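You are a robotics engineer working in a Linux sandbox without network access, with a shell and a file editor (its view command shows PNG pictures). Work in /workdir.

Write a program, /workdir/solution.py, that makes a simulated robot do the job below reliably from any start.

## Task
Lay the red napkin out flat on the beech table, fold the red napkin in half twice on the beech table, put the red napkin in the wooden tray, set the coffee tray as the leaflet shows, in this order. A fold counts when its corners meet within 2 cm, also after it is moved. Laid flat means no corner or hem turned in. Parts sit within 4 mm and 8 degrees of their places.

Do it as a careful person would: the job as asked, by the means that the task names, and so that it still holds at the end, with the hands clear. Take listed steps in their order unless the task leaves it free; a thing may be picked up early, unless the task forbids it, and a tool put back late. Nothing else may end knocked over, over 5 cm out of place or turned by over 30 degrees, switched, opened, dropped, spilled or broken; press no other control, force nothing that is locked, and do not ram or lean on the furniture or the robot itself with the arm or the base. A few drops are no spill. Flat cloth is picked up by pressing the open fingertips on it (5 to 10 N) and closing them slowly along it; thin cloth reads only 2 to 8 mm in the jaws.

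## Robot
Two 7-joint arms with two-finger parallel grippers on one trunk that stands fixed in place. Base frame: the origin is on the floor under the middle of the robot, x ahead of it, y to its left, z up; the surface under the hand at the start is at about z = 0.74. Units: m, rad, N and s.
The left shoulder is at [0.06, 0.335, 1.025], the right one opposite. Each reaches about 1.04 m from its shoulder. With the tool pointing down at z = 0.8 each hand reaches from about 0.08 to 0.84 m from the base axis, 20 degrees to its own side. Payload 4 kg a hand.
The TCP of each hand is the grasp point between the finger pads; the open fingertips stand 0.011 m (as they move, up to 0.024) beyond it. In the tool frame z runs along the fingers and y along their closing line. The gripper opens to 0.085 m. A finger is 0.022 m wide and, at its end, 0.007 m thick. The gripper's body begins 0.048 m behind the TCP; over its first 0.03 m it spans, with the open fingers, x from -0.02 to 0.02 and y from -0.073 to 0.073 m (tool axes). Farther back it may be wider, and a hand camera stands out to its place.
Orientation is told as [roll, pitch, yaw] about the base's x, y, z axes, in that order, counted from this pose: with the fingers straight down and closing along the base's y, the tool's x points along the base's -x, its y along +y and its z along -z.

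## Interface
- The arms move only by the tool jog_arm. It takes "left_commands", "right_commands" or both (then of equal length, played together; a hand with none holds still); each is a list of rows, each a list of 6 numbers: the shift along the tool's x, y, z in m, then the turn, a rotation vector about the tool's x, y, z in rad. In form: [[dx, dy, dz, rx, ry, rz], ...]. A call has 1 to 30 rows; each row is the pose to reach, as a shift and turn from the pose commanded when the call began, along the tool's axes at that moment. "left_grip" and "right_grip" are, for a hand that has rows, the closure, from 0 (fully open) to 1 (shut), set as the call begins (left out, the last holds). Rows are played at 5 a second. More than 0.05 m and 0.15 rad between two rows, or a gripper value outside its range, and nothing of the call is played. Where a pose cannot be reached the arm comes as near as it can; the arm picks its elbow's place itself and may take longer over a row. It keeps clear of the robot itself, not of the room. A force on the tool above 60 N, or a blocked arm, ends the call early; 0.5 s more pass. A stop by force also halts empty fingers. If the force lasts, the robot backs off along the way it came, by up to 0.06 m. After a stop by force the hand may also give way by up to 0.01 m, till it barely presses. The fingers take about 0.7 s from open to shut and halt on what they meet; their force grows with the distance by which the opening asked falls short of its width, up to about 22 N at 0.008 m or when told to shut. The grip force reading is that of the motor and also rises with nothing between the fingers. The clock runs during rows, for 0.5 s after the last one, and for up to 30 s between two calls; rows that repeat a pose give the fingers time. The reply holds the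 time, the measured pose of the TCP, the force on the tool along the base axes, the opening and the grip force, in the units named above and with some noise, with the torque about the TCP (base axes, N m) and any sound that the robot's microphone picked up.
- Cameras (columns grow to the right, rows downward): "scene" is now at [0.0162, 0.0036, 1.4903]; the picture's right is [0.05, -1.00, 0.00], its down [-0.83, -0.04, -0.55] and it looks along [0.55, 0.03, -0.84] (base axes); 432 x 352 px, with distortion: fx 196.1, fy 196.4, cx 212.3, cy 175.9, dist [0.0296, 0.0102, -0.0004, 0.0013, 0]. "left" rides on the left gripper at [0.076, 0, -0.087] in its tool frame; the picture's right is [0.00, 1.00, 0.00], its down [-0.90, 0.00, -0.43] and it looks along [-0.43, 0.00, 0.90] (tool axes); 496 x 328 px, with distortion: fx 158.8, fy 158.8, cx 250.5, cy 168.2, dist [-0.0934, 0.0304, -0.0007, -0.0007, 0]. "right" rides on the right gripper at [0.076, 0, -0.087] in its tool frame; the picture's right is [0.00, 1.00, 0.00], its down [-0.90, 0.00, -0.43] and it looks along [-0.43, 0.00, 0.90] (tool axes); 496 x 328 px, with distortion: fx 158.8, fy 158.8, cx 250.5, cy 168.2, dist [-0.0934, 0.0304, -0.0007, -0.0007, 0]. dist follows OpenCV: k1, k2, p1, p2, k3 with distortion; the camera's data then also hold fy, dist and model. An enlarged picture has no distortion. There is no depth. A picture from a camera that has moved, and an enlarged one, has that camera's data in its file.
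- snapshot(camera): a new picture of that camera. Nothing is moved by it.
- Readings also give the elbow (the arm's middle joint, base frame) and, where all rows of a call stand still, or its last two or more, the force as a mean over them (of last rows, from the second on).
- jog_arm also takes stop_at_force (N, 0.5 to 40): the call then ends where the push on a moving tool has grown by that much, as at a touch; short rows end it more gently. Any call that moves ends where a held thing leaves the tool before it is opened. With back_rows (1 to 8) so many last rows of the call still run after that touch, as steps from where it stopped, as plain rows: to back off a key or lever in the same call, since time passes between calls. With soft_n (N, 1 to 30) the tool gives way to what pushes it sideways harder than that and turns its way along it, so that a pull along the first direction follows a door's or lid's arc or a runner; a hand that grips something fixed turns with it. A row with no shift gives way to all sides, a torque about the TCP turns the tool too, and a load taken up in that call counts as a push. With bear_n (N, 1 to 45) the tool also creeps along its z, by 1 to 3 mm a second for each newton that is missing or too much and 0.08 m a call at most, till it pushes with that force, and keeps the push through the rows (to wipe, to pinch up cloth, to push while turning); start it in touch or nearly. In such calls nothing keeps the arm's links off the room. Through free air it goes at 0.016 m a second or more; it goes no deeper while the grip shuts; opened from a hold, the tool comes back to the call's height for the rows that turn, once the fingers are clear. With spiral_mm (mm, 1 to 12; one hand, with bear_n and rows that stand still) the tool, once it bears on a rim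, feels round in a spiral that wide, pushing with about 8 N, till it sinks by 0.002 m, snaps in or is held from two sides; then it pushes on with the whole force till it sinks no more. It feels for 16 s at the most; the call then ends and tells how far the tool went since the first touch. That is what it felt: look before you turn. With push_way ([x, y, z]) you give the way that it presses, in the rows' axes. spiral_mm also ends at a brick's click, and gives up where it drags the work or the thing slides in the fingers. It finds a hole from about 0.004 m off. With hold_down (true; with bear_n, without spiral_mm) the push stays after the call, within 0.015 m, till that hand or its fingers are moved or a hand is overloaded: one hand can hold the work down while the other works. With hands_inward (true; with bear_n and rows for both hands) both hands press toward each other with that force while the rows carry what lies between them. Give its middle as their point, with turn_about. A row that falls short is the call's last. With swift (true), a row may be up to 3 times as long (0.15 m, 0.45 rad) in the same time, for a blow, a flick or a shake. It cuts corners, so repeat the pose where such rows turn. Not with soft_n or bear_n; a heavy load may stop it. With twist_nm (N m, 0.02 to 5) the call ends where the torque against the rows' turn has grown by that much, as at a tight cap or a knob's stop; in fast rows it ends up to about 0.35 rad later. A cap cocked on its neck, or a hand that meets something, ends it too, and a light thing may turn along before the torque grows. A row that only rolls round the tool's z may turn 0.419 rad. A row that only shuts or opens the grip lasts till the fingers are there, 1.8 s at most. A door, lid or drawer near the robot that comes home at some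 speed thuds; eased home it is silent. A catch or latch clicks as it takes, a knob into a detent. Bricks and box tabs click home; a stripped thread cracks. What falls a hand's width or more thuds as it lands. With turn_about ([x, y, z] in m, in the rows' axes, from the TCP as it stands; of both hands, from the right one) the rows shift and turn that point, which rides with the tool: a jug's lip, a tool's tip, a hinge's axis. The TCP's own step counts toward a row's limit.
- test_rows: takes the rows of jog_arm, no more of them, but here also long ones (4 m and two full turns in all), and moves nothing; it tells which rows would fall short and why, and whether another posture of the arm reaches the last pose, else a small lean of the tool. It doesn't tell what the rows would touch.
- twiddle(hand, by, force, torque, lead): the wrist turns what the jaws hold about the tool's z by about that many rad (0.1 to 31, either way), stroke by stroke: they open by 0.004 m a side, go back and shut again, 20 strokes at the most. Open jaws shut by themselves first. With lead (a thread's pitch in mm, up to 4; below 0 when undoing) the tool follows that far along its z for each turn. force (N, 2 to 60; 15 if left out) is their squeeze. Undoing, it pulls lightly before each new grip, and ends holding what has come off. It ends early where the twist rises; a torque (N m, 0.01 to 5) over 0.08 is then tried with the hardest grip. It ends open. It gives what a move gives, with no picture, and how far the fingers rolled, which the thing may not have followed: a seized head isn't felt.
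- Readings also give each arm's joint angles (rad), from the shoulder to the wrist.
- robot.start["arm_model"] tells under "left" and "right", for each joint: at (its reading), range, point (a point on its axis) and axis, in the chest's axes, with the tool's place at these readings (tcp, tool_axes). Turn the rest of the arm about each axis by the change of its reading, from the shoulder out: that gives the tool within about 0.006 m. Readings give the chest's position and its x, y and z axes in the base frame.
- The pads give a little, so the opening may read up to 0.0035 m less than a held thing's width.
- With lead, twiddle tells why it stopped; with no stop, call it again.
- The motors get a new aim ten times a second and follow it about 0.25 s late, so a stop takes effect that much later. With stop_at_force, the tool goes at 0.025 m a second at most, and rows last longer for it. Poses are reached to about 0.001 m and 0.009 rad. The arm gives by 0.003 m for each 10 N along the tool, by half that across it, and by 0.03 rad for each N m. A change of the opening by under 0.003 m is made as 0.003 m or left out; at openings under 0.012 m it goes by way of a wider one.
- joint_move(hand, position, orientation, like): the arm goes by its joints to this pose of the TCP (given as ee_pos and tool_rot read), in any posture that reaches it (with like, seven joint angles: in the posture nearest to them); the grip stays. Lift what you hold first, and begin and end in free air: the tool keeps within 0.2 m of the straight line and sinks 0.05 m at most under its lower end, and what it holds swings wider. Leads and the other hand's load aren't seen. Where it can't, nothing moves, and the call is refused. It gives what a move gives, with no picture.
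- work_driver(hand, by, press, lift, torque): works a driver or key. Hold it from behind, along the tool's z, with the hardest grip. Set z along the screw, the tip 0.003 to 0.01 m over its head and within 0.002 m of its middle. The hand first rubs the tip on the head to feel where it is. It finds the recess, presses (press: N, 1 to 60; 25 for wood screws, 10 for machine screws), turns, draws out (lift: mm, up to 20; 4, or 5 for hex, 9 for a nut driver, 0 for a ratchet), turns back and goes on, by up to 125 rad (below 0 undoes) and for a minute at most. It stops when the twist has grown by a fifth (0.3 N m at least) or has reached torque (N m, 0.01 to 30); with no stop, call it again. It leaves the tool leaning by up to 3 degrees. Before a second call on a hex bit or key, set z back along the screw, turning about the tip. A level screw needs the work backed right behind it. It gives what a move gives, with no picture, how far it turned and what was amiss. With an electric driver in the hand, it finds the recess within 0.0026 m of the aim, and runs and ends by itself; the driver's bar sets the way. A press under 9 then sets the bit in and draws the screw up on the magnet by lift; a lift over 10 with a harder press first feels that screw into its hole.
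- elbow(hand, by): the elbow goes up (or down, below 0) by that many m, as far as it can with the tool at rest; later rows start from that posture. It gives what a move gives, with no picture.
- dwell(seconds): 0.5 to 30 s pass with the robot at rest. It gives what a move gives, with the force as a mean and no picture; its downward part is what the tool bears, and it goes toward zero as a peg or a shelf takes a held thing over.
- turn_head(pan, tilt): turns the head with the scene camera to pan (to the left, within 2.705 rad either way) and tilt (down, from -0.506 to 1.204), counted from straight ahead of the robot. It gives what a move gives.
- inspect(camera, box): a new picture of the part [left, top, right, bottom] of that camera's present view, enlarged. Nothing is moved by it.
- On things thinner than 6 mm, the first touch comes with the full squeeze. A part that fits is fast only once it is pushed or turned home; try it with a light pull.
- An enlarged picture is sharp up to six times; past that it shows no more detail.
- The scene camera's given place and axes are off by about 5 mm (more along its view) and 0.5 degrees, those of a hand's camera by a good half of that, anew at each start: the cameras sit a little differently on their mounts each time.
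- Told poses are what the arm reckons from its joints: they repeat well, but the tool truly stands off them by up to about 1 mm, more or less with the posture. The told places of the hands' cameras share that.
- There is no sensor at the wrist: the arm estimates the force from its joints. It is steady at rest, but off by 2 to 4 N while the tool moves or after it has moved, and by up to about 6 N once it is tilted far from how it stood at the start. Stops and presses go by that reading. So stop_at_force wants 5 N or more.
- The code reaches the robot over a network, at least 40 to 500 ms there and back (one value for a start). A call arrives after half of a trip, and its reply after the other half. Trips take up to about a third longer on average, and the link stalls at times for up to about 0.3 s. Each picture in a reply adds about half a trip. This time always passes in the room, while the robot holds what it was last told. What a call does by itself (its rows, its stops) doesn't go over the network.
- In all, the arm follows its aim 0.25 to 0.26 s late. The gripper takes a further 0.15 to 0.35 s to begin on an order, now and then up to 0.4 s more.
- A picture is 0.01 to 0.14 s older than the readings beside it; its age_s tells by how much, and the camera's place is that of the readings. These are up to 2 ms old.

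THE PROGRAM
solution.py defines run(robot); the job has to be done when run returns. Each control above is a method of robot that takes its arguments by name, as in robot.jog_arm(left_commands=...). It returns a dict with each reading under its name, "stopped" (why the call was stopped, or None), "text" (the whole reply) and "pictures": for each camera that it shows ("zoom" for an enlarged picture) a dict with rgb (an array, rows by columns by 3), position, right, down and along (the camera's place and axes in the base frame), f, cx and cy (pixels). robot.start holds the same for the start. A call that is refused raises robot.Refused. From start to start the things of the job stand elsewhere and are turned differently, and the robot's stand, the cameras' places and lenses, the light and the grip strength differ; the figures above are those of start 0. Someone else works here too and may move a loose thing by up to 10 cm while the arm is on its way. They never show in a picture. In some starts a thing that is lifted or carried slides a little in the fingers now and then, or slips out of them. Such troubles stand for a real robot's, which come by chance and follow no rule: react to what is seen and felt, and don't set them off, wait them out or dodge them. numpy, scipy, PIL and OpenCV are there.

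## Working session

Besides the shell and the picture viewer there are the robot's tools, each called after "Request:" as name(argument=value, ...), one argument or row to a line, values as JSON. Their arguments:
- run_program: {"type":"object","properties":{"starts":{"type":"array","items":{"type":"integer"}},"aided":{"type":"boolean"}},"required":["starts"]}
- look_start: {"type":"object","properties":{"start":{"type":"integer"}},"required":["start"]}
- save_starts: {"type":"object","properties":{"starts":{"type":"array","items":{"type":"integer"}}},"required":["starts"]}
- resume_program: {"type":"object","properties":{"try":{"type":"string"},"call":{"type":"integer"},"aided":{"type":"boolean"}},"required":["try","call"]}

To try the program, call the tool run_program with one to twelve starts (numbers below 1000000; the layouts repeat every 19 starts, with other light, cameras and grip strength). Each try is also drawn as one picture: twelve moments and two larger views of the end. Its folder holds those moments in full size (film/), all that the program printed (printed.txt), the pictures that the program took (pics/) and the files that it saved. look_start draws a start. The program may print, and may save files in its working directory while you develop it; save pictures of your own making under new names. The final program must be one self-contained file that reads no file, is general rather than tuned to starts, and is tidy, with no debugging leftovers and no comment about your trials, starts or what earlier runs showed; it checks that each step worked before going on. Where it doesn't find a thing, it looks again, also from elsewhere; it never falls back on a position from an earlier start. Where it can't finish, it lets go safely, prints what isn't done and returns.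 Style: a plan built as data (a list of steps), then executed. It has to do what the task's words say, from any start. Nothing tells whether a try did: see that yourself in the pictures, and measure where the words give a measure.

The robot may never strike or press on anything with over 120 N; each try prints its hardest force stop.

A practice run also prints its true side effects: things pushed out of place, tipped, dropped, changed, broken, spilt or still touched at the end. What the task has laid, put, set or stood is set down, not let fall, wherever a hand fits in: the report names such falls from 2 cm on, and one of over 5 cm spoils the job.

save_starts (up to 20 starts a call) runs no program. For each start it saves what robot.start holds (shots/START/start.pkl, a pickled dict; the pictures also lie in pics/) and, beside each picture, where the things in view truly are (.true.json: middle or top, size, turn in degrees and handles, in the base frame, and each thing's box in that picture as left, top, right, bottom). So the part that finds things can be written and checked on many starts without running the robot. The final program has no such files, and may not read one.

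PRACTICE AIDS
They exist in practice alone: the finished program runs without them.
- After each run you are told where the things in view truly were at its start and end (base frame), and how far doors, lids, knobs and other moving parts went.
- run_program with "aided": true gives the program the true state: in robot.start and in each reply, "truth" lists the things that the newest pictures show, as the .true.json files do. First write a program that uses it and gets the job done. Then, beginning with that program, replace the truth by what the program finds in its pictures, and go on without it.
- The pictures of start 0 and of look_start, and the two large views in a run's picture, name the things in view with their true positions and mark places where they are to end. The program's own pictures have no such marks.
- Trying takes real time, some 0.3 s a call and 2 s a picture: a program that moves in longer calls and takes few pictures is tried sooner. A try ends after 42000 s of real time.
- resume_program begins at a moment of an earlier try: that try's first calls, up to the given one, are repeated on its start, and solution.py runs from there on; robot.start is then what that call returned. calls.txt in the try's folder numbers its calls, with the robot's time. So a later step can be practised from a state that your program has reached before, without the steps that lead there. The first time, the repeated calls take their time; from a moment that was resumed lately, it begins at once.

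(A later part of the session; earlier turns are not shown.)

```bash
cd /workdir; cat src/42_flatten.py; cat dev/n1.py dev/wrap.py dev/x0.py dev/x1.py dev/mk.sh
```

```text
# ---------------------------------------------------------------- laying the napkin flat

HANG_Z = 1.075           # of the fingertips, with the napkin hanging clear of the table
TUCK = 0.010             # an outline that falls this far short of a corner has that corner turned in
SPREADS = 30


class Hold(Pinch):
    """A pinch on the outline, with the way from there into the cloth, the hems it lies on and the corner it is."""

    def __init__(self, spot, ridge, opening, inward, worth, hems=(), corner=None):
        super().__init__(spot, ridge, opening)
        self.inward, self.worth, self.hems, self.corner = direction(inward), worth, set(hems) - {-1}, corner

    def with_yaw(self, yaw):
        hold = copy.copy(self)
        hold.ridge = yaw
        return hold


def corner_holds(corner, wider, hems=()):
    return [Hold(corner.xy + RIDGE_INSET * along + (RIDGE_OFFSET + wider / 2) * across, heading(along), 0.04 + wider,
                 along + across, 2 * corner.score - 0.7, hems, corner) for along, across in (corner.legs, corner.legs[::-1])]


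def holds_on(job, cloth):
    """The places at which the napkin can be taken. Each miss makes the jaws open wider."""
    room, outline, normal, count = job.room, cloth.outline, cloth.normal, len(cloth.outline)
    wider = 0.008 * min(job.misses, 2)
    hem_at = np.full(count, -1)
    for number, (first, size) in enumerate(cloth.hem_runs()):
        hem_at[(first + np.arange(size)) % count] = number if size > 30 else -1
    holds = [hold for corner in cloth.corners
             for hold in corner_holds(corner, wider, hem_at[[corner.index - 5, (corner.index + 5) % count]])]
    inward = np.roll(outline, 22, axis=0) + np.roll(outline, -22, axis=0) - 2 * outline
    sharpness = np.sum(inward * normal, axis=1) / 0.044
    tips = (sharpness == ndimage.maximum_filter1d(sharpness, 25, mode="wrap")) & (sharpness > 0.4)
    inward = inward * (sharpness > 0)[:, None] + 0.01 * normal
    spots = outline + 0.025 * inward / length(inward)[:, None]
    weave = cloth.weave_at(spots)
    for i in np.flatnonzero((tips | (np.arange(count) % 14 == 0)) & ~cloth.cut):
        if any(length(corner.xy - outline[i]) < 0.04 for corner in cloth.corners):
            continue
        if hem_at[i] >= 0 and sharpness[i] < 0.2:
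            holds.append(Hold(outline[i] + RIDGE_INSET * normal[i], heading(normal[i]), 0.05 + wider, normal[i], 0.45,
                              [hem_at[i]]))
        else:
            holds += [Hold(spots[i], weave[i] + quarter, 0.05 + wider, inward[i], 0.7 * sharpness[i] * tips[i])
                      for quarter in (0, np.pi / 2)]

    def free(hold):
        fingers = hold.spot + np.outer((1, -1), unit(hold.ridge + np.pi / 2)) * (hold.opening / 2 + 0.004)
        off_rim = np.abs(room.things["wooden tray"].outside_by(fingers) + 0.005).min() > 0.02
        return (room.on_table(fingers, 0.008).all() and room.clearance(fingers, but="wooden tray").min() > 0.02
                and off_rim and cloth.view.at(cloth.mask, hold.spot) > 0.5)

    return [hold for hold in holds if free(hold)]


def neighbouring_corners(first, second):
    return bool(first.corner and second.corner and first.corner.parity != second.corner.parity
                and min(first.corner.score, second.corner.score) > 0.77 and length(first.spot - second.spot) < 0.30)


def promise(first, second, last_hem):
    """How well the napkin is likely to open when it hangs from these two holds."""
    line = first.spot - second.spot
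    span, worth = length(line), first.worth + second.worth
    if span < 0.15:
        return -np.inf
    worth += sum(0.4 * abs(unit(hold.ridge) @ line) / span for hold in (first, second) if hold.corner)
    if last_hem is not None and max(abs(hold.spot[0] - last_hem) for hold in (first, second)) < 0.065:
        worth -= 3
    if neighbouring_corners(first, second):
        return worth + 3
    if first.hems & second.hems:
        return worth + 0.2 + 7 * span
    return worth - 8 * max(span - 0.24, 0) - 2 * bool(first.corner and second.corner)


class Spread:
    """One go at spreading the napkin: lift it, pull it taut between the hands, and draw it over the table.

    The hands lay it forward (way 1) or backward (way -1), whichever leaves the held hem leading, unless it is
    to be turned over.
    """

    def __init__(self, job, holds, turn_over=False):
        self.job, self.y, self.turn_over = job, job.strip_middle(), turn_over
        room = job.room
        far = min(room.back(self.y + 0.17), room.back(self.y - 0.17))
        self.turn, self.way, self.span, self.widest, self.by_hem = 0.0, 1, 0.0, 0.0, False
        if len(holds) == 2:
            left, right = holds["left"], holds["right"]
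            line = left.spot - right.spot
            self.turn = wrap(np.pi / 2 - heading(line))
            self.span = length(line) - sum(length(slack) for slack in slack_for(holds).values())
            self.widest = min(0.35, 2 * min(abs(side - self.y) for side in room.free_sides()) - 0.13)
            self.by_hem = neighbouring_corners(left, right) or bool(left.hems & right.hems)
            if self.by_hem and not turn_over and turned(left.inward + right.inward, self.turn)[0] > 0:
                self.way = -1
            if neighbouring_corners(left, right):
                self.widest = NAPKIN - sum(RIDGE_INSET if abs(unit(hold.ridge) @ direction(line)) > 0.707
                                           else RIDGE_OFFSET + hold.opening / 2 for hold in (left, right))
        self.end = min(far - 0.09, room.front + 0.29) if self.way > 0 else room.front + 0.07
        self.start = room.front + 0.03 if self.way > 0 else min(self.end + 0.33, far - 0.015)
        choices = [self._wrist_choices(hand, hold) for hand, hold in holds.items()]
        self.cost, best = min(((self._cost(choice), choice) for choice in itertools.product(*choices)),
                              key=lambda option: option[0])
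        self.holds = {hand: hold for hand, (_, hold, _) in zip(holds, best)}
        self.last_yaws = {hand: yaw for hand, (_, _, yaw) in zip(holds, best)}

    def _wrist_choices(self, hand, hold):
        """The best ways to turn a wrist: what each costs, the hold with its yaw, and the yaw at the end."""
        room, choices = self.job.room, []
        middle = middle_yaw(hand, hold.spot)
        nearest = middle + wrap(hold.ridge - middle, np.pi)
        for yaw in (nearest, nearest - np.sign(nearest - middle) * np.pi):
            first = awkwardness(room, hand, hold.with_yaw(yaw).tool(hand, 0.0))
            below = np.floor((yaw + self.turn) / (np.pi / 2))
            for last_yaw in np.pi / 2 * (below + np.arange(*((0, 2) if self.span else (-1, 3)))):
                last = fingertips_at((self.end, self.y + SIDE[hand] * self.span / 2), TABLE_Z, last_yaw)
                twist = abs(last_yaw - yaw - self.turn) * (1.5 if self.by_hem else 0.25)
                trailing = self.way * turned(hold.inward, last_yaw - yaw)[0] * (-1 if self.turn_over else 1)
                cost = first + awkwardness(room, hand, within_reach(hand, last)) + twist + 0.8 * max(trailing, 0)
                choices.append((cost + 0.02 * abs(SIDE[hand] * yaw - 1.6), hold.with_yaw(yaw), last_yaw))
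        return choices

    def _cost(self, choice):
        cost = sum(part[0] for part in choice)
        if len(choice) == 1:
            return cost
        holds = {hand: hold for hand, (_, hold, _) in zip(HANDS, choice)}
        slack = slack_for(holds)
        down = [shifted(hold.tool(hand, 0.0), xy=slack[hand]) for hand, hold in holds.items()]
        pairs = [down, [shifted(tool, xy=0.2 * (PARKED[hand][:2] - tool[:2])) for hand, tool in zip(HANDS, down)],
                 [pose((0, SIDE[hand] * self.span / 2), 1, yaw) for hand, (_, _, yaw) in zip(HANDS, choice)]]
        return (cost + 100 * max(crowding(*pair) for pair in pairs) + 4 * max(abs(self.turn) - 1.65, 0)
                + 0.08 * abs(self.turn) + 0.3 * (self.way < 0))

    def _poses(self, hands, middle, z, span, part=1.0):
        """The hands about this middle, with this part of their turn done."""
        line = unit(np.pi / 2 - (1 - part) * self.turn)
        yaws = {hand: (1 - part) * self.holds[hand].ridge + part * self.last_yaws[hand] for hand in hands}
        return {hand: within_reach(hand, fingertips_at(middle + SIDE[hand] * line * span / 2, z, yaws[hand]))
                for hand in hands}

    def _tips(self, hands):
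        rig = self.job.rig
        tips = np.array([(rig.aim[hand][:3] + SHUT_TIP * axes_of(rig.aim[hand])[:, 2])[:2] for hand in hands])
        return tips.mean(axis=0), length(tips[0] - tips[-1])

    def run(self, cloth):
        """Tells whether all the hands held the napkin to the end."""
        job, rig = self.job, self.job.rig
        if not take(job, cloth, self.holds):
            return False
        hands = list(self.holds)
        taken, span = self._tips(hands)
        above = np.array([self.start, self.y])
        follow(job, [self._poses(hands, taken + part * (above - taken), z, span, part)
                     for part, z in ((0, 0.80), (0.25, 0.90), (0.5, 0.98), (0.75, 1.04), (1, HANG_Z))])
        if len(holding(job, hands)) == 2 and self.widest > span + 0.004:
            taut = not rig.move(self._poses(hands, above, HANG_Z, self.widest), stop_at_force=5)
            span = self._tips(hands)[1] - 0.01 * taut
        held = holding(job, hands)
        if len(held) == 1 < len(hands):
            job.park(set(hands) - set(held))
            span = 0.0
        if held:
            self._lay(held, span)
        return held == hands

    def _lay(self, hands, span):
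        """Lay the napkin down behind the hands: drawn over the table's front edge, or lowered toward the robot."""
        front, start, end, way = self.job.room.front, self.start, self.end, self.way
        if way > 0:
            path = [(front - 0.025, 1.035), (front - 0.025, 0.915), (front + 0.11, 0.80)]
        else:
            path = [(start + part * (end - start), z) for part, z in ((0, 1.035), (0.2, 0.985), (0.5, 0.90), (0.8, 0.815))]
        path += [(end + 0.008 * way, 0.772), (end, TABLE_Z + 0.004)]
        follow(self.job, [self._poses(hands, np.array([x, self.y]), z, span) for x, z in path], speed=0.18)
        sweeps = {}
        for hand in hands:
            outward, across = np.array([way, SIDE[hand] * (span > 0)]), unit(self.last_yaws[hand] + np.pi / 2)
            sweeps[hand] = outward * (0.015, 0.004) + across * (across @ outward) * self.holds[hand].opening / 2
        let_go(self.job, {hand: self.holds[hand].opening + 0.004 for hand in hands}, sweeps)


def plan_spread(job, cloth, last_hem, one_handed):
    """The most promising way to lift the napkin that also suits the arms."""
    holds = holds_on(job, cloth)
    if not holds:
        raise StepFailed("no part of the napkin lies free")
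    for hold in holds:
        hold.worth += job.chance.normal(0, 0.06 + 0.15 * job.misses)
    pairs = [(promise(*pair, last_hem), pair) for pair in itertools.combinations(holds, 2) if not one_handed]
    best, best_value = None, -1.0
    for value, pair in sorted(pairs, key=lambda option: -option[0])[:80]:
        for left, right in (pair, pair[::-1]):
            if value > best_value and left.spot[1] > right.spot[1] - 0.06:
                spread = Spread(job, {"left": left, "right": right})
                if value - spread.cost > best_value and spread.cost < 2:
                    best, best_value = spread, value - spread.cost
    if best:
        return best
    singles = sorted(holds, key=lambda hold: -hold.worth - 4 * length(hold.spot - cloth.middle))[:6]
    spreads = [(hold, Spread(job, {hand: hold})) for hold in singles for hand in HANDS]
    return min(spreads, key=lambda option: option[1].cost + 0.1 * singles.index(option[0]))[1]


def plan_turning_over(job, cloth):
    """A lay that turns the napkin over, so that its most blunted corner comes to lie near, with the tuck on top."""
    frame = cloth.frame()
    legs = [[direction(frame[(k + step) % 4] - frame[k]) for step in (1, -1)] for k in range(4)]
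    holds = [corner_holds(Corner(frame[k], legs[k], (k, 0), 1.0, 0), 0.0) for k in range(4)]
    spreads = [Spread(job, {"left": left, "right": right}, turn_over=True)
               for k in range(4) if np.argmax(cloth.blunted()) not in (k, (k + 1) % 4)
               for left, right in itertools.product(holds[k], holds[(k + 1) % 4]) if left.spot[1] > right.spot[1] - 0.06]
    return min(spreads, key=lambda spread: spread.cost)


def stroke_corners(job, cloth, pairs, stretch):
    """Run the shut fingertips out over these pairs of corners, which turns them back out, and then pull them apart."""
    rig, frame = job.rig, cloth.frame()
    for pair in pairs:
        corners = dict(zip(HANDS, frame[list(pair)]))
        outward = {hand: direction(corner - frame.mean(axis=0)) for hand, corner in corners.items()}
        ends = {hand: Pinch(corners[hand] - 0.014 * outward[hand], SIDE[hand] * np.pi / 2, 0.0) for hand in HANDS}
        if not approach(job, cloth, ends):
            job.misses += 1
            return
        job.misses = 0
        first, last = ({hand: shifted(end.tool(hand, 0.004), xy=-back * outward[hand]) for hand, end in ends.items()}
                       for back in (0.041, 0.0))
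        follow(job, [{hand: shifted(tool, 0.025) for hand, tool in first.items()}])
        follow(job, [first, last], speed=0.06)
        if stretch:
            pull = np.clip((NAPKIN * np.sqrt(2) - length(corners["left"] - corners["right"])) / 2, 0, 0.015) + 0.004
            rig.move({hand: [last[hand]] * 3 + [shifted(last[hand], xy=pull * outward[hand])] for hand in HANDS},
                     speed=0.04, rest=1, bear_n=5)
        rig.move({hand: shifted(rig.aim[hand], 0.08) for hand in HANDS}, speed=0.15)


def is_whole_square(cloth, slack):
    """Whether the outline is the whole napkin, with no hem turned in."""
    return (cloth.area > (0.965 - 3 * slack) * NAPKIN ** 2 and cloth.sides().min() > 0.282 - slack
            and cloth.bulge() < 0.012 + slack / 2 and cloth.hem.mean() > 0.8 - 2 * slack)


def flatten(job):
    """Spread the napkin again and again, each time by the best places that show, and smooth it, till it lies flat."""
    areas, last_hem, smoothed, eased = [], None, 0, 0.0
    for _ in range(SPREADS):
        cloth = look_at_napkin(job)
        if smoothed and is_whole_square(cloth, eased) and cloth.blunted().max() < TUCK:
            return
        if smoothed < 2 and is_whole_square(cloth, 0.012 if smoothed else 0.03):
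            stroke_corners(job, cloth, [(0, 2), (1, 3)], stretch=True)
            smoothed, eased = smoothed + 1, min(eased + 0.002, 0.008)
            continue
        if smoothed and is_whole_square(cloth, 0.02) and cloth.blunted().max() > TUCK:
            spread = plan_turning_over(job, cloth)
        else:
            areas += [cloth.area] * (not job.misses)
            stuck = len(areas) > 3 and max(areas[-3:]) < 0.58 * NAPKIN ** 2
            spread = plan_spread(job, cloth, last_hem, one_handed=stuck or job.misses > 3)
        if len(spread.holds) == 1:
            areas.clear()
        if spread.run(cloth):
            last_hem = spread.end if spread.by_hem else None
            if spread.turn_over:
                stroke_corners(job, look_at_napkin(job), [(1, 2)], stretch=False)
        smoothed = 0
    raise StepFailed("the napkin would not lie flat")
def run(robot):
    job=Job(Spy(robot)); log('START',_time.time()); LIMIT[0]=420
    try:
        survey(job); log('ROOM',job.room.front,job.room.left,{n:(r3(b.centre),round(np.degrees(b.yaw))) for n,b in job.room.things.items()},{c:r3(1000*e,1) for c,e in job.rig.camera_error.items()})
        make_room(job); log('SIDES',job.room.free_sides())
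        for rnd in range(5):
            try:
                flatten(job); log('STEP flat'); print('flat',int(job.rig.reply['time']),TRUTH.get('red napkin',{}).get('lies_open'),end='; ')
                LIMIT[0]=max(LIMIT[0],job.rig.reply['time']+130)
                fold_once(job); log('STEP fold1'); print('fold1',apart()[:2],end='; ')
                fold_again(job); log('STEP fold2'); print('fold2',apart()[-1],end='; ')
                put_away(job); log('STEP tray'); print('tray',apart()[-1],end='; ')
                return_wooden_tray(job); look_into_tray(job); print('end',apart()[-1],int(job.rig.reply['time'])); break
            except StepFailed as e:
                log('FAILED',e); print(e,apart(),end='; '); LIMIT[0]=420
    except TimeUp: print('time up')
    except StepFailed as e: print(e)
    except Exception: log(_tb.format_exc()); print(_tb.format_exc()[-300:])
    log('END',_time.time())


# ================================================================ development harness
import time as _time, pickle as _pickle, traceback as _tb
_LOG=open('log.txt','a')
def log(*a): print(' '.join(map(str,a)).replace(', ',',').replace('-0.0,','0,').replace('0.0,','0,').replace('[0.','[.').replace(',0.',',.').replace('-0.','-.'),file=_LOG,flush=True)
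def r3(v,n=3): return np.round(np.asarray(v,float),n).tolist()
TRUTH={}
class Spy:
    def __init__(s,robot):
        s.r=robot; s.Refused=robot.Refused; s.n=0; s.start=robot.start; s.note(s.start)
        if 'left_ee_pos' not in s.start: s.start=s.dwell(seconds=0.5)
    def note(s,o):
        for t in (o.get('truth') or []): TRUTH[t['name']]=t
    def __getattr__(s,name):
        f=getattr(s.r,name)
        def call(**k):
            t=_time.time(); o=f(**k); s.n+=1; s.note(o)
            if name in('snapshot','inspect'): log('#%d'%s.n,name,k.get('camera')); return o
            hs=[h for h in HANDS if h+'_commands' in k or k.get('hand')==h]
            opts={a:b for a,b in k.items() if not a.endswith('commands') and a not in('like',)}
            log('#%d'%s.n,name[:4],len(k.get(hs[0]+'_commands',[])) if hs else '',{a:(round(b,2) if isinstance(b,float) else b) for a,b in opts.items()},'t',o.get('time'),o.get('stopped') or '',
                *['%s %s %s F%s gap %s q%s'%(h[0].upper(),r3(o[h+'_ee_pos']),r3(o[h+'_tool_rot'],2),r3(o[h+'_contact_force'],0),o[h+'_finger_gap'],r3(o[h+'_joint angles'],1)) for h in hs if h+'_ee_pos' in o])
            ex=[l for l in o['text'].split('\n') if l and not l.startswith(('left_','right_','time','chest','head','left joints','right joints'))]
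            if ex: log('    ',ex)
            return o
        return call
def ip(p): return tuple(int(round(float(v))) for v in p)
_PIC=[0]; _LAST={}; LIMIT=[1e9]
class TimeUp(Exception): pass
def save_cloth(c,tag,pinches=()):
    n=TRUTH.get('red napkin'); o=draw_cloth(c,n and n['own_corners'],'%s %s'%(tag,n['lies_open'] if n else ''))
    for h,p in pinches:
        col=(0,255,0) if h=='left' else (255,255,0); a=unit(p.ridge); b=unit(p.ridge+np.pi/2)*p.opening/2
        for sg in(1,-1): cv2.line(o,ip(c.view.pixel(p.spot+sg*b-0.011*a)),ip(c.view.pixel(p.spot+sg*b+0.011*a)),col,3)
    cv2.imwrite('top_%s.png'%tag,o)
def apart():
    C=np.array(TRUTH['red napkin']['own_corners']); return sorted(int(1000*length(a[:2]-b[:2])) for a,b in itertools.combinations(C,2))
def truth(tag):
    n=TRUTH.get('red napkin')
    if n: log('TRUE',tag,n['lies_open'],n['top_z'],n['own_corners'],apart())
def _describe(job,c,word):
    log(word,_LAST['tag'],'call',job.rig.robot.n,'t',job.rig.reply['time'],'area %.3f hem %.2f'%(c.area/NAPKIN**2,c.hem.mean()),'sides',r3(c.sides()),'bulge %.3f'%c.bulge(),'blunt',(1000*c.blunted()).round().astype(int).tolist(),'corners',[(r3(k.xy),round(k.score,2),k.parity) for k in c.corners])
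    truth(_LAST['tag']); save_cloth(c,_LAST['tag'])
_look=look_at_napkin
def look_at_napkin(job):
    c=_look(job); _PIC[0]+=1; _LAST['tag']='%02d'%_PIC[0]
    _describe(job,c,'LOOK')
    if job.rig.reply['time']>LIMIT[0] or job.misses>7: raise TimeUp()
    return c
_approach=approach
def approach(job,cloth,pinches):
    log('TAKE',{h:(('corner' if getattr(p,'corner',None) else 'hem' if getattr(p,'hems',None) else 'fold'),r3(p.spot),round(np.degrees(p.ridge)),round(p.opening,3)) for h,p in pinches.items()})
    save_cloth(cloth,_LAST['tag'],pinches.items()); before={h:p.spot.copy() for h,p in pinches.items()}
    o=_approach(job,cloth,pinches); log('NEAR',o,{h:r3(1000*(p.spot-before[h]),1) for h,p in pinches.items()}); return o
_shift_to=Cloth.shift_to
def shift_to(self,other,xy):
    o=_shift_to(self,other,xy); log('  like %.2f'%o[1]); return o
Cloth.shift_to=shift_to
_plan=plan_spread
def _say(s,t): log('PLAN n',len(s.holds),'by_hem',s.by_hem,'way',s.way,'turn %.2f span %.3f widest %.3f cost %.2f cpu %.1f'%(s.turn,s.span,s.widest,s.cost,_time.process_time()-t),'OVER'*s.turn_over); return s
def plan_spread(job,cloth,last_hem,one_handed):
    t=_time.process_time(); return _say(_plan(job,cloth,last_hem,one_handed),t)
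_over=plan_turning_over
def plan_turning_over(job,cloth):
    t=_time.process_time(); return _say(_over(job,cloth),t)
_into=look_into_tray
def look_into_tray(job):
    c=_into(job); _PIC[0]+=1; _LAST['tag']='%02d'%_PIC[0]
    if c.found: _describe(job,c,'INTO')
    return c
X=np.array([1.0,0]); Y=np.array([0,1.0])
def C3(): return np.array(TRUTH['red napkin']['own_corners'])
def peek(job,tag,hands=('right',),scene=False):
    rig=job.rig
    for h in hands:
        P=rig.snapshot(h); cv2.imwrite('top_%s%s.png'%(tag,h[0]),cv2.resize(P.rgb[:,60:440,::-1],None,fx=1.3,fy=1.3,interpolation=cv2.INTER_CUBIC))
    if scene or not hands:
        c=np.array(TRUTH['red napkin']['centre']); P=rig.enlarge('scene',c+0.16*np.array([(1,1,0),(1,-1,0),(-1,1,0),(-1,-1,0)])); cv2.imwrite('top_%ss.png'%tag,P.rgb[...,::-1])
    truth(tag); C=C3(); print(tag,(1000*(C-[0,0,0.74])).round().astype(int).tolist(),'gaps %.1f %.1f'%(1000*rig.gap('left'),1000*rig.gap('right')),apart()[-1])
def setup(robot):
    job=Job(Spy(robot)); log('START',_time.time()); rig=job.rig
    rig.camera_error['left'][:3]=(-.0008,-.0005,.0048); rig.camera_error['right'][:3]=(-.001,.0002,-.0033); rig.camera_error['scene'][:3]=(-.010,0,0)
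    room=job.room=Room.__new__(Room); room.front,room.left=0.206,0.546
    room.things={'crockery tray':Box((.528,-.398),np.radians(-76),(.27,.19)),'wooden tray':Box((.376,.39),np.radians(-104),(.245,.245)),'leaflet':Box((.741,-.134),np.radians(-80),(.42,.2)),'coffee tray':Box((.304,-.362),np.radians(-84),(.25,.15))}
    rig.snapshot('scene')
    if 'wooden tray' in TRUTH: room.things['wooden tray'].centre=np.array(TRUTH['wooden tray']['centre'][:2])
    return job
def run(robot):
    job=setup(robot)
    try: body(job)
    except Exception: log(_tb.format_exc()); print(_tb.format_exc()[-400:])
    log('END',_time.time())
def drag(job,xy,way,force,tag):
    rig=job.rig; h='left'
    rig.dash({h:fingertips_at(xy,0.80,np.pi)},{h:0.0}); rig.move({h:fingertips_at(xy,0.750,np.pi)},speed=0.12)
    rig.move({h:[rig.aim[h]]*4+[shifted(rig.aim[h],xy=way)]},speed=0.03,rest=1,bear_n=force); peek(job,tag+'a',(h,))
    rig.move({h:shifted(rig.aim[h],0.11)},speed=0.15); peek(job,tag+'b',(h,))
def body(job):
    rig=job.rig
    drag(job,np.array([0.352,0.09]),0.018*Y,5,'A')
    drag(job,np.array([0.31,0.10]),0.012*Y,5,'B')
    drag(job,np.array([0.352,0.10]),-0.012*Y,5,'C')
#!/bin/bash
# mk.sh experiment.py
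cd /workdir; cat src/[1-8]*.py dev/wrap.py dev/wrapc.py dev/draw.py "$1" > solution.py; python3 -m py_compile solution.py && python3 -m pyflakes solution.py 2>/dev/null | grep -v redefinition | head
```

```bash
cd /workdir; cat src/50_partvis.py
```

```text
# ---------------------------------------------------------------- seeing the coffee things

FLOOR_Z = 0.744          # of the copper tray and of the crockery tray


def ramp(value, low, high):
    return np.clip((value - low) / (high - low), 0, 1)


def ring_of_points(radius, z, count):
    """Points round a level circle about the origin, and the circle's direction at each."""
    angles = np.linspace(0, 2 * np.pi, count, endpoint=False)
    return at_height(radius * unit(angles).T, z), at_height(unit(angles + np.pi / 2).T, 0.0)


def line_of_points(first, last, count=8):
    return np.linspace(first, last, count), np.tile(direction(np.subtract(last, first)), (count, 1))


def joined(curves):
    return tuple(np.concatenate(part) for part in zip(*curves))


class View:
    """A picture prepared for matching: which way its edges run, whatever their contrast, and its tints."""

    def __init__(self, picture, blur=1.0):
        self.picture = picture
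        image = cv2.GaussianBlur(np.log(picture.rgb.astype(np.float32) + 20), (0, 0), blur)
        down, right = np.gradient(image, axis=(0, 1))
        xx, yy, xy = (cv2.GaussianBlur((a * b).sum(axis=2), (0, 0), blur)
                      for a, b in ((right, right), (down, down), (right, down)))
        strength = 0.7 * (xx + yy) + 0.5 * cv2.GaussianBlur(xx + yy, (0, 0), 2.5 * blur) + (0.008 / blur) ** 2
        self.edges = (np.dstack([yy - xx, -2 * xy]) / strength[..., None]).astype(np.float32)
        rgb = cv2.GaussianBlur(picture.rgb.astype(np.float32), (0, 0), 0.7) + 4
        red, yellow = np.log(rgb[..., 0] / rgb[..., 1]), np.log(rgb[..., 1] / rgb[..., 2])
        self.tints = {"white": ramp(np.abs(red) + np.abs(yellow), 0.42, 0.26) * ramp(rgb[..., 1], 50, 90),
                      "pink": ramp(np.abs(yellow), 0.25, 0.12) * ramp(red, -0.2, -0.08),
                      "brass": ramp(yellow, 0.45, 0.7) * ramp(red, 0.05, 0.2),
                      "lemon": ramp(yellow, 0.2, 0.45) * ramp(np.abs(red), 0.2, 0.12)}

    def edge_support(self, points, tangents):
        """For each point, up to about 1 if an edge runs through it along its tangent."""
        pixels = self.picture.project(points)
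        x, y = np.moveaxis(self.picture.project(points + 0.001 * tangents) - pixels, -1, 0)
        edges = sample(self.edges, pixels)
        agreement = (edges[..., 0] * (x * x - y * y) + edges[..., 1] * 2 * x * y) / (x * x + y * y + 1e-9)
        return agreement * self.picture.holds(pixels)

    def blank(self, points):
        """Forget the edges of something known that lies within these points."""
        hull = cv2.convexHull(np.round(self.picture.project(points)).astype(np.int32))
        cv2.fillConvexPoly(self.edges, hull, (0, 0))

    def tint(self, name, points):
        pixels = self.picture.project(points)
        return sample(self.tints[name], pixels) * self.picture.holds(pixels)


class Shape:
    """A round part, measured from the middle of its foot."""

    def __init__(self, radius, height, circles, tints=(), wall=None, marks=(), mark_tint=None, period=None, least=0.6):
        self.radius, self.height, self.wall, self.period, self.least = radius, height, wall, period, least
        self.circles = joined(ring_of_points(r, z, count) for r, z, count in circles)
        self.tints = [(name, ring_of_points(r, z, 10)[0]) for name, r, z in tints]
        self.marks = joined(line_of_points(*mark) for mark in marks)
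        self.mark_tint = mark_tint

    def side_lines(self, eyes):
        """The wall's two outlines as seen from these places."""
        (r0, z0), (r1, z1) = self.wall
        heights = np.linspace(z0, z1, 8)
        radii = np.interp(heights, (z0, z1), (r0, r1))
        radius_at_eye = r0 + (r1 - r0) * (eyes[:, 2] - z0) / (z1 - z0)
        aside = np.arccos(np.clip(radius_at_eye / (length(eyes[:, :2]) + 1e-6), -1, 1))
        curves = []
        for sense in (1, -1):
            outward = unit(np.arctan2(eyes[:, 1], eyes[:, 0]) + sense * aside).T[:, None]
            points = at_height(outward * radii[:, None], heights)
            curves.append((points, np.broadcast_to((points[:, -1:] - points[:, :1]) / (z1 - z0), points.shape)))
        return curves

    def match(self, feet, axes, views):
        """How well the pictures bear out each of these poses: by outline, weighed down where the tints differ."""
        total = 0
        for view in views:
            curves = [tuple(np.broadcast_to(part, (len(feet), *part.shape)) for part in self.circles)]
            if self.wall:
                curves += self.side_lines(((view.picture.position - feet)[:, None] @ axes)[:, 0])
            points, tangents = (np.concatenate(part, axis=1) @ np.swapaxes(axes, -1, -2) for part in zip(*curves))
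            score = view.edge_support(feet[:, None] + points, tangents).mean(axis=1)
            for name, probes in self.tints:
                share = view.tint(name, feet[:, None] + probes @ np.swapaxes(axes, -1, -2)).mean(axis=1)
                score = score * ramp(share, -0.1, 0.5)
            total = total + score / len(views)
        return total


SWEET = [(0.0095 * x, 0.0095 * y, 0.016) for x, y in ((1, 1), (-1, 1), (-1, -1), (1, -1), (1, 1))]
SHAPES = {
    "saucer": Shape(0.046, 0.020, [(0.0458, 0.0195, 40), (0.0444, 0.0198, 30), (0.0432, 0.019, 30), (0.020, 0.008, 16)],
                    [("white", 0.032, 0.011), ("white", 0.010, 0.006)]),
    "cup": Shape(0.0285, 0.055, [(0.0285, 0.055, 40), (0.026, 0.055, 30)], [("white", 0.018, 0.055)],
                 marks=[((0.033, y, 0.046), (0.042, y, 0.044)) for y in (0.003, -0.003)],
                 mark_tint=("white", (0.034, 0, 0.046), (0.043, 0, 0.044)), period=2 * np.pi),
    "tumbler": Shape(0.025, 0.072, [(0.024, 0.071, 40), (0.021, 0.001, 20)], wall=((0.0215, 0.008), (0.0245, 0.066)),
                     least=0.42),
    "dish": Shape(0.027, 0.027, [(0.0269, 0.027, 32), (0.0247, 0.027, 24)],
                  [("brass", 0.022, 0.026), ("pink", 0.005, 0.016)],
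                  marks=list(zip(SWEET, SWEET[1:])), period=np.pi / 2),
    "lid": Shape(0.0275, 0.046, [(0.027, 0.0066, 40), (0.0064, 0.040, 12)],
                 [("brass", 0.020, 0.018), ("brass", 0.010, 0.026)]),
    "bottle": Shape(0.015, 0.080, [(0.015, 0.052, 24), (0.0076, 0.0775, 24)], [("lemon", 0.012, 0.056)],
                    wall=((0.015, 0.012), (0.015, 0.048)),
                    marks=[((-0.007, -0.0155, z), (0.007, -0.0155, z)) for z in (0.027, 0.033)],
                    mark_tint=("white", (-0.007, -0.0155, 0.030), (0.007, -0.0155, 0.030)), period=2 * np.pi),
}


class Part:
    """Where one of the coffee things is: the middle of its foot, and its axes as a matrix's columns."""

    def __init__(self, name, foot, axes, score=0.0):
        self.name, self.shape = name, SHAPES[name]
        self.foot, self.axes, self.score = np.array(foot, float), axes, score

    @property
    def turn(self):
        return heading(self.axes[:, 0])

    @property
    def tilt(self):
        return float(np.arccos(min(self.axes[2, 2], 1.0)))

    def place(self, local):
        return self.foot + np.asarray(local) @ self.axes.T

    def bounds(self, margin):
        """Points that a picture has to hold to show the part with this margin."""
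        return self.place(np.concatenate([ring_of_points(self.shape.radius + margin, z, 12)[0]
                                          for z in (0.0, self.shape.height)]))

    def best_of(self, twists, views, pivot=None):
        """The part after the best matching of these shifts and turns about the pivot, or about its top."""
        turns = Rotation.from_rotvec(twists[:, 3:]).as_matrix()
        pivot = self.place((0, 0, 0.9 * self.shape.height)) if pivot is None else pivot
        feet, axes = pivot + twists[:, :3] + turns @ (self.foot - pivot), turns @ self.axes
        scores = self.shape.match(feet, axes, views)
        best = np.argmax(scores)
        return Part(self.name, feet[best], axes[best], float(scores[best]))

    def fitted(self, views, reach, free=2):
        """The pose near this one that matches best. Its first so many of x, y, z and two tilts may change."""
        scale = np.array([1, 1, 1, 25, 25, 0]) * np.eye(6)
        part = self.best_of(lattice(scale[:2] * 0.001, round(reach / 0.001)), views)
        for step in (0.001, 0.0005, 0.00025):
            for _ in range(12):
                before, part = part.score, part.best_of(lattice(scale[:free] * step, 1), views)
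                if part.score < before + 1e-4:
                    break
        return part

    def with_marks_found(self, views):
        """The part turned about its axis to where its marks show best, if they show at all."""
        shape = self.shape
        angles = np.radians(np.arange(-180, 180)) * shape.period / (2 * np.pi)
        axes = self.axes @ Rotation.from_rotvec(angles[:, None] * [0, 0, 1]).as_matrix()
        points, tangents = (part @ np.swapaxes(axes, -1, -2) for part in shape.marks)
        total = 0
        for view in views:
            scores = view.edge_support(self.foot + points, tangents).mean(axis=1)
            if shape.mark_tint:
                name, first, last = shape.mark_tint
                probes = self.foot + line_of_points(first, last)[0] @ np.swapaxes(axes, -1, -2)
                scores = scores * ramp(view.tint(name, probes).mean(axis=1), 0, 0.5)
            total = total + ndimage.gaussian_filter1d(scores, 2, mode="wrap")
        self.mark_score = float(total.max())
        return Part(self.name, self.foot, axes[np.argmax(total)], self.score) if total.max() > 0.25 else self


def upright(turn):
    return Rotation.from_rotvec((0, 0, turn)).as_matrix()


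def parts_in(view, feet, names):
    """Those of these parts that stand at any of these places. The plainest are found first and then left out."""
    found = {}
    for name in sorted(names, key=("saucer", "dish", "cup", "lid", "bottle", "tumbler").index):
        scores = SHAPES[name].match(feet, np.eye(3)[None], [view])
        part = Part(name, feet[np.argmax(scores)], np.eye(3)).fitted([view], 0.002)
        if part.score > SHAPES[name].least:
            found[name] = part
            view.blank(part.bounds(0.002))
    return found


# For each part that stands on the copper tray: the middle of its ring, in the tray's axes, and the inner radius.
RINGS = {"saucer": ((-0.064, 0.0), 0.027), "tumbler": ((0.042, 0.036), 0.022),
         "dish": ((0.086, -0.024), 0.021), "bottle": ((0.016, -0.044), 0.016)}
TRAY_RIM = joined(line_of_points((sense * x0, sense * y0, FLOOR_Z), (sense * x1, sense * y1, FLOOR_Z), 9)
                  for sense in (1, -1) for inset in (0.001, 0.005)
                  for x0, y0, x1, y1 in ((-0.09, 0.075 - inset, 0.09, 0.075 - inset),
                                         (0.125 - inset, -0.04, 0.125 - inset, 0.04)))


def ring_in(picture, xy, radius, reach):
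    """The middle of the ring near this place, found by its dark inner wall, or None."""
    step, margin = 0.0005, radius + 0.004
    view = TopView(picture, xy - margin - reach, xy + margin + reach, step, FLOOR_Z)
    dark = cv2.morphologyEx(np.log(view.rgb[..., :2].sum(axis=2)), cv2.MORPH_BLACKHAT, np.ones((9, 9), np.uint8))
    half = int(margin / step)
    off = np.hypot(*np.mgrid[-half:half + 1, -half:half + 1]) * step - radius
    line, beside = (np.exp(-(off / width) ** 2) for width in (0.0008, 0.002))
    kernel = (line / line.sum() - beside / beside.sum()).astype(np.float32)
    response = cv2.matchTemplate(dark / (dark + 0.05) * view.seen, kernel, cv2.TM_CCORR)
    _, score, _, pixel = cv2.minMaxLoc(cv2.resize(response, None, fx=4, fy=4, interpolation=cv2.INTER_CUBIC))
    return view.place((np.array(pixel) + 0.5) / 4 - 0.5 + half) if score > 0.085 else None


def tray_in(view, tray, reach):
    """The pose within this reach of the copper tray's known one at which its rim shows best, and how well."""
    best = np.array([*tray.centre, tray.yaw])
    for step, count in ((0.004, round(reach / 0.004)), (0.002, 2), (0.0007, 2)):
        shifts = lattice(np.eye(2) * step, count)
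        options = []
        for yaw in best[2] + 10 * step * np.arange(-min(count, 8), min(count, 8) + 1):
            points, tangents = (part @ upright(yaw).T for part in TRAY_RIM)
            scores = view.edge_support(at_height(best[:2] + shifts, 0.0)[:, None] + points, tangents).mean(axis=1)
            options.append((scores.max(), *(best[:2] + shifts[np.argmax(scores)]), yaw))
        score, *best = max(options)
    return Box(best[:2], best[2], tray.size), score
```

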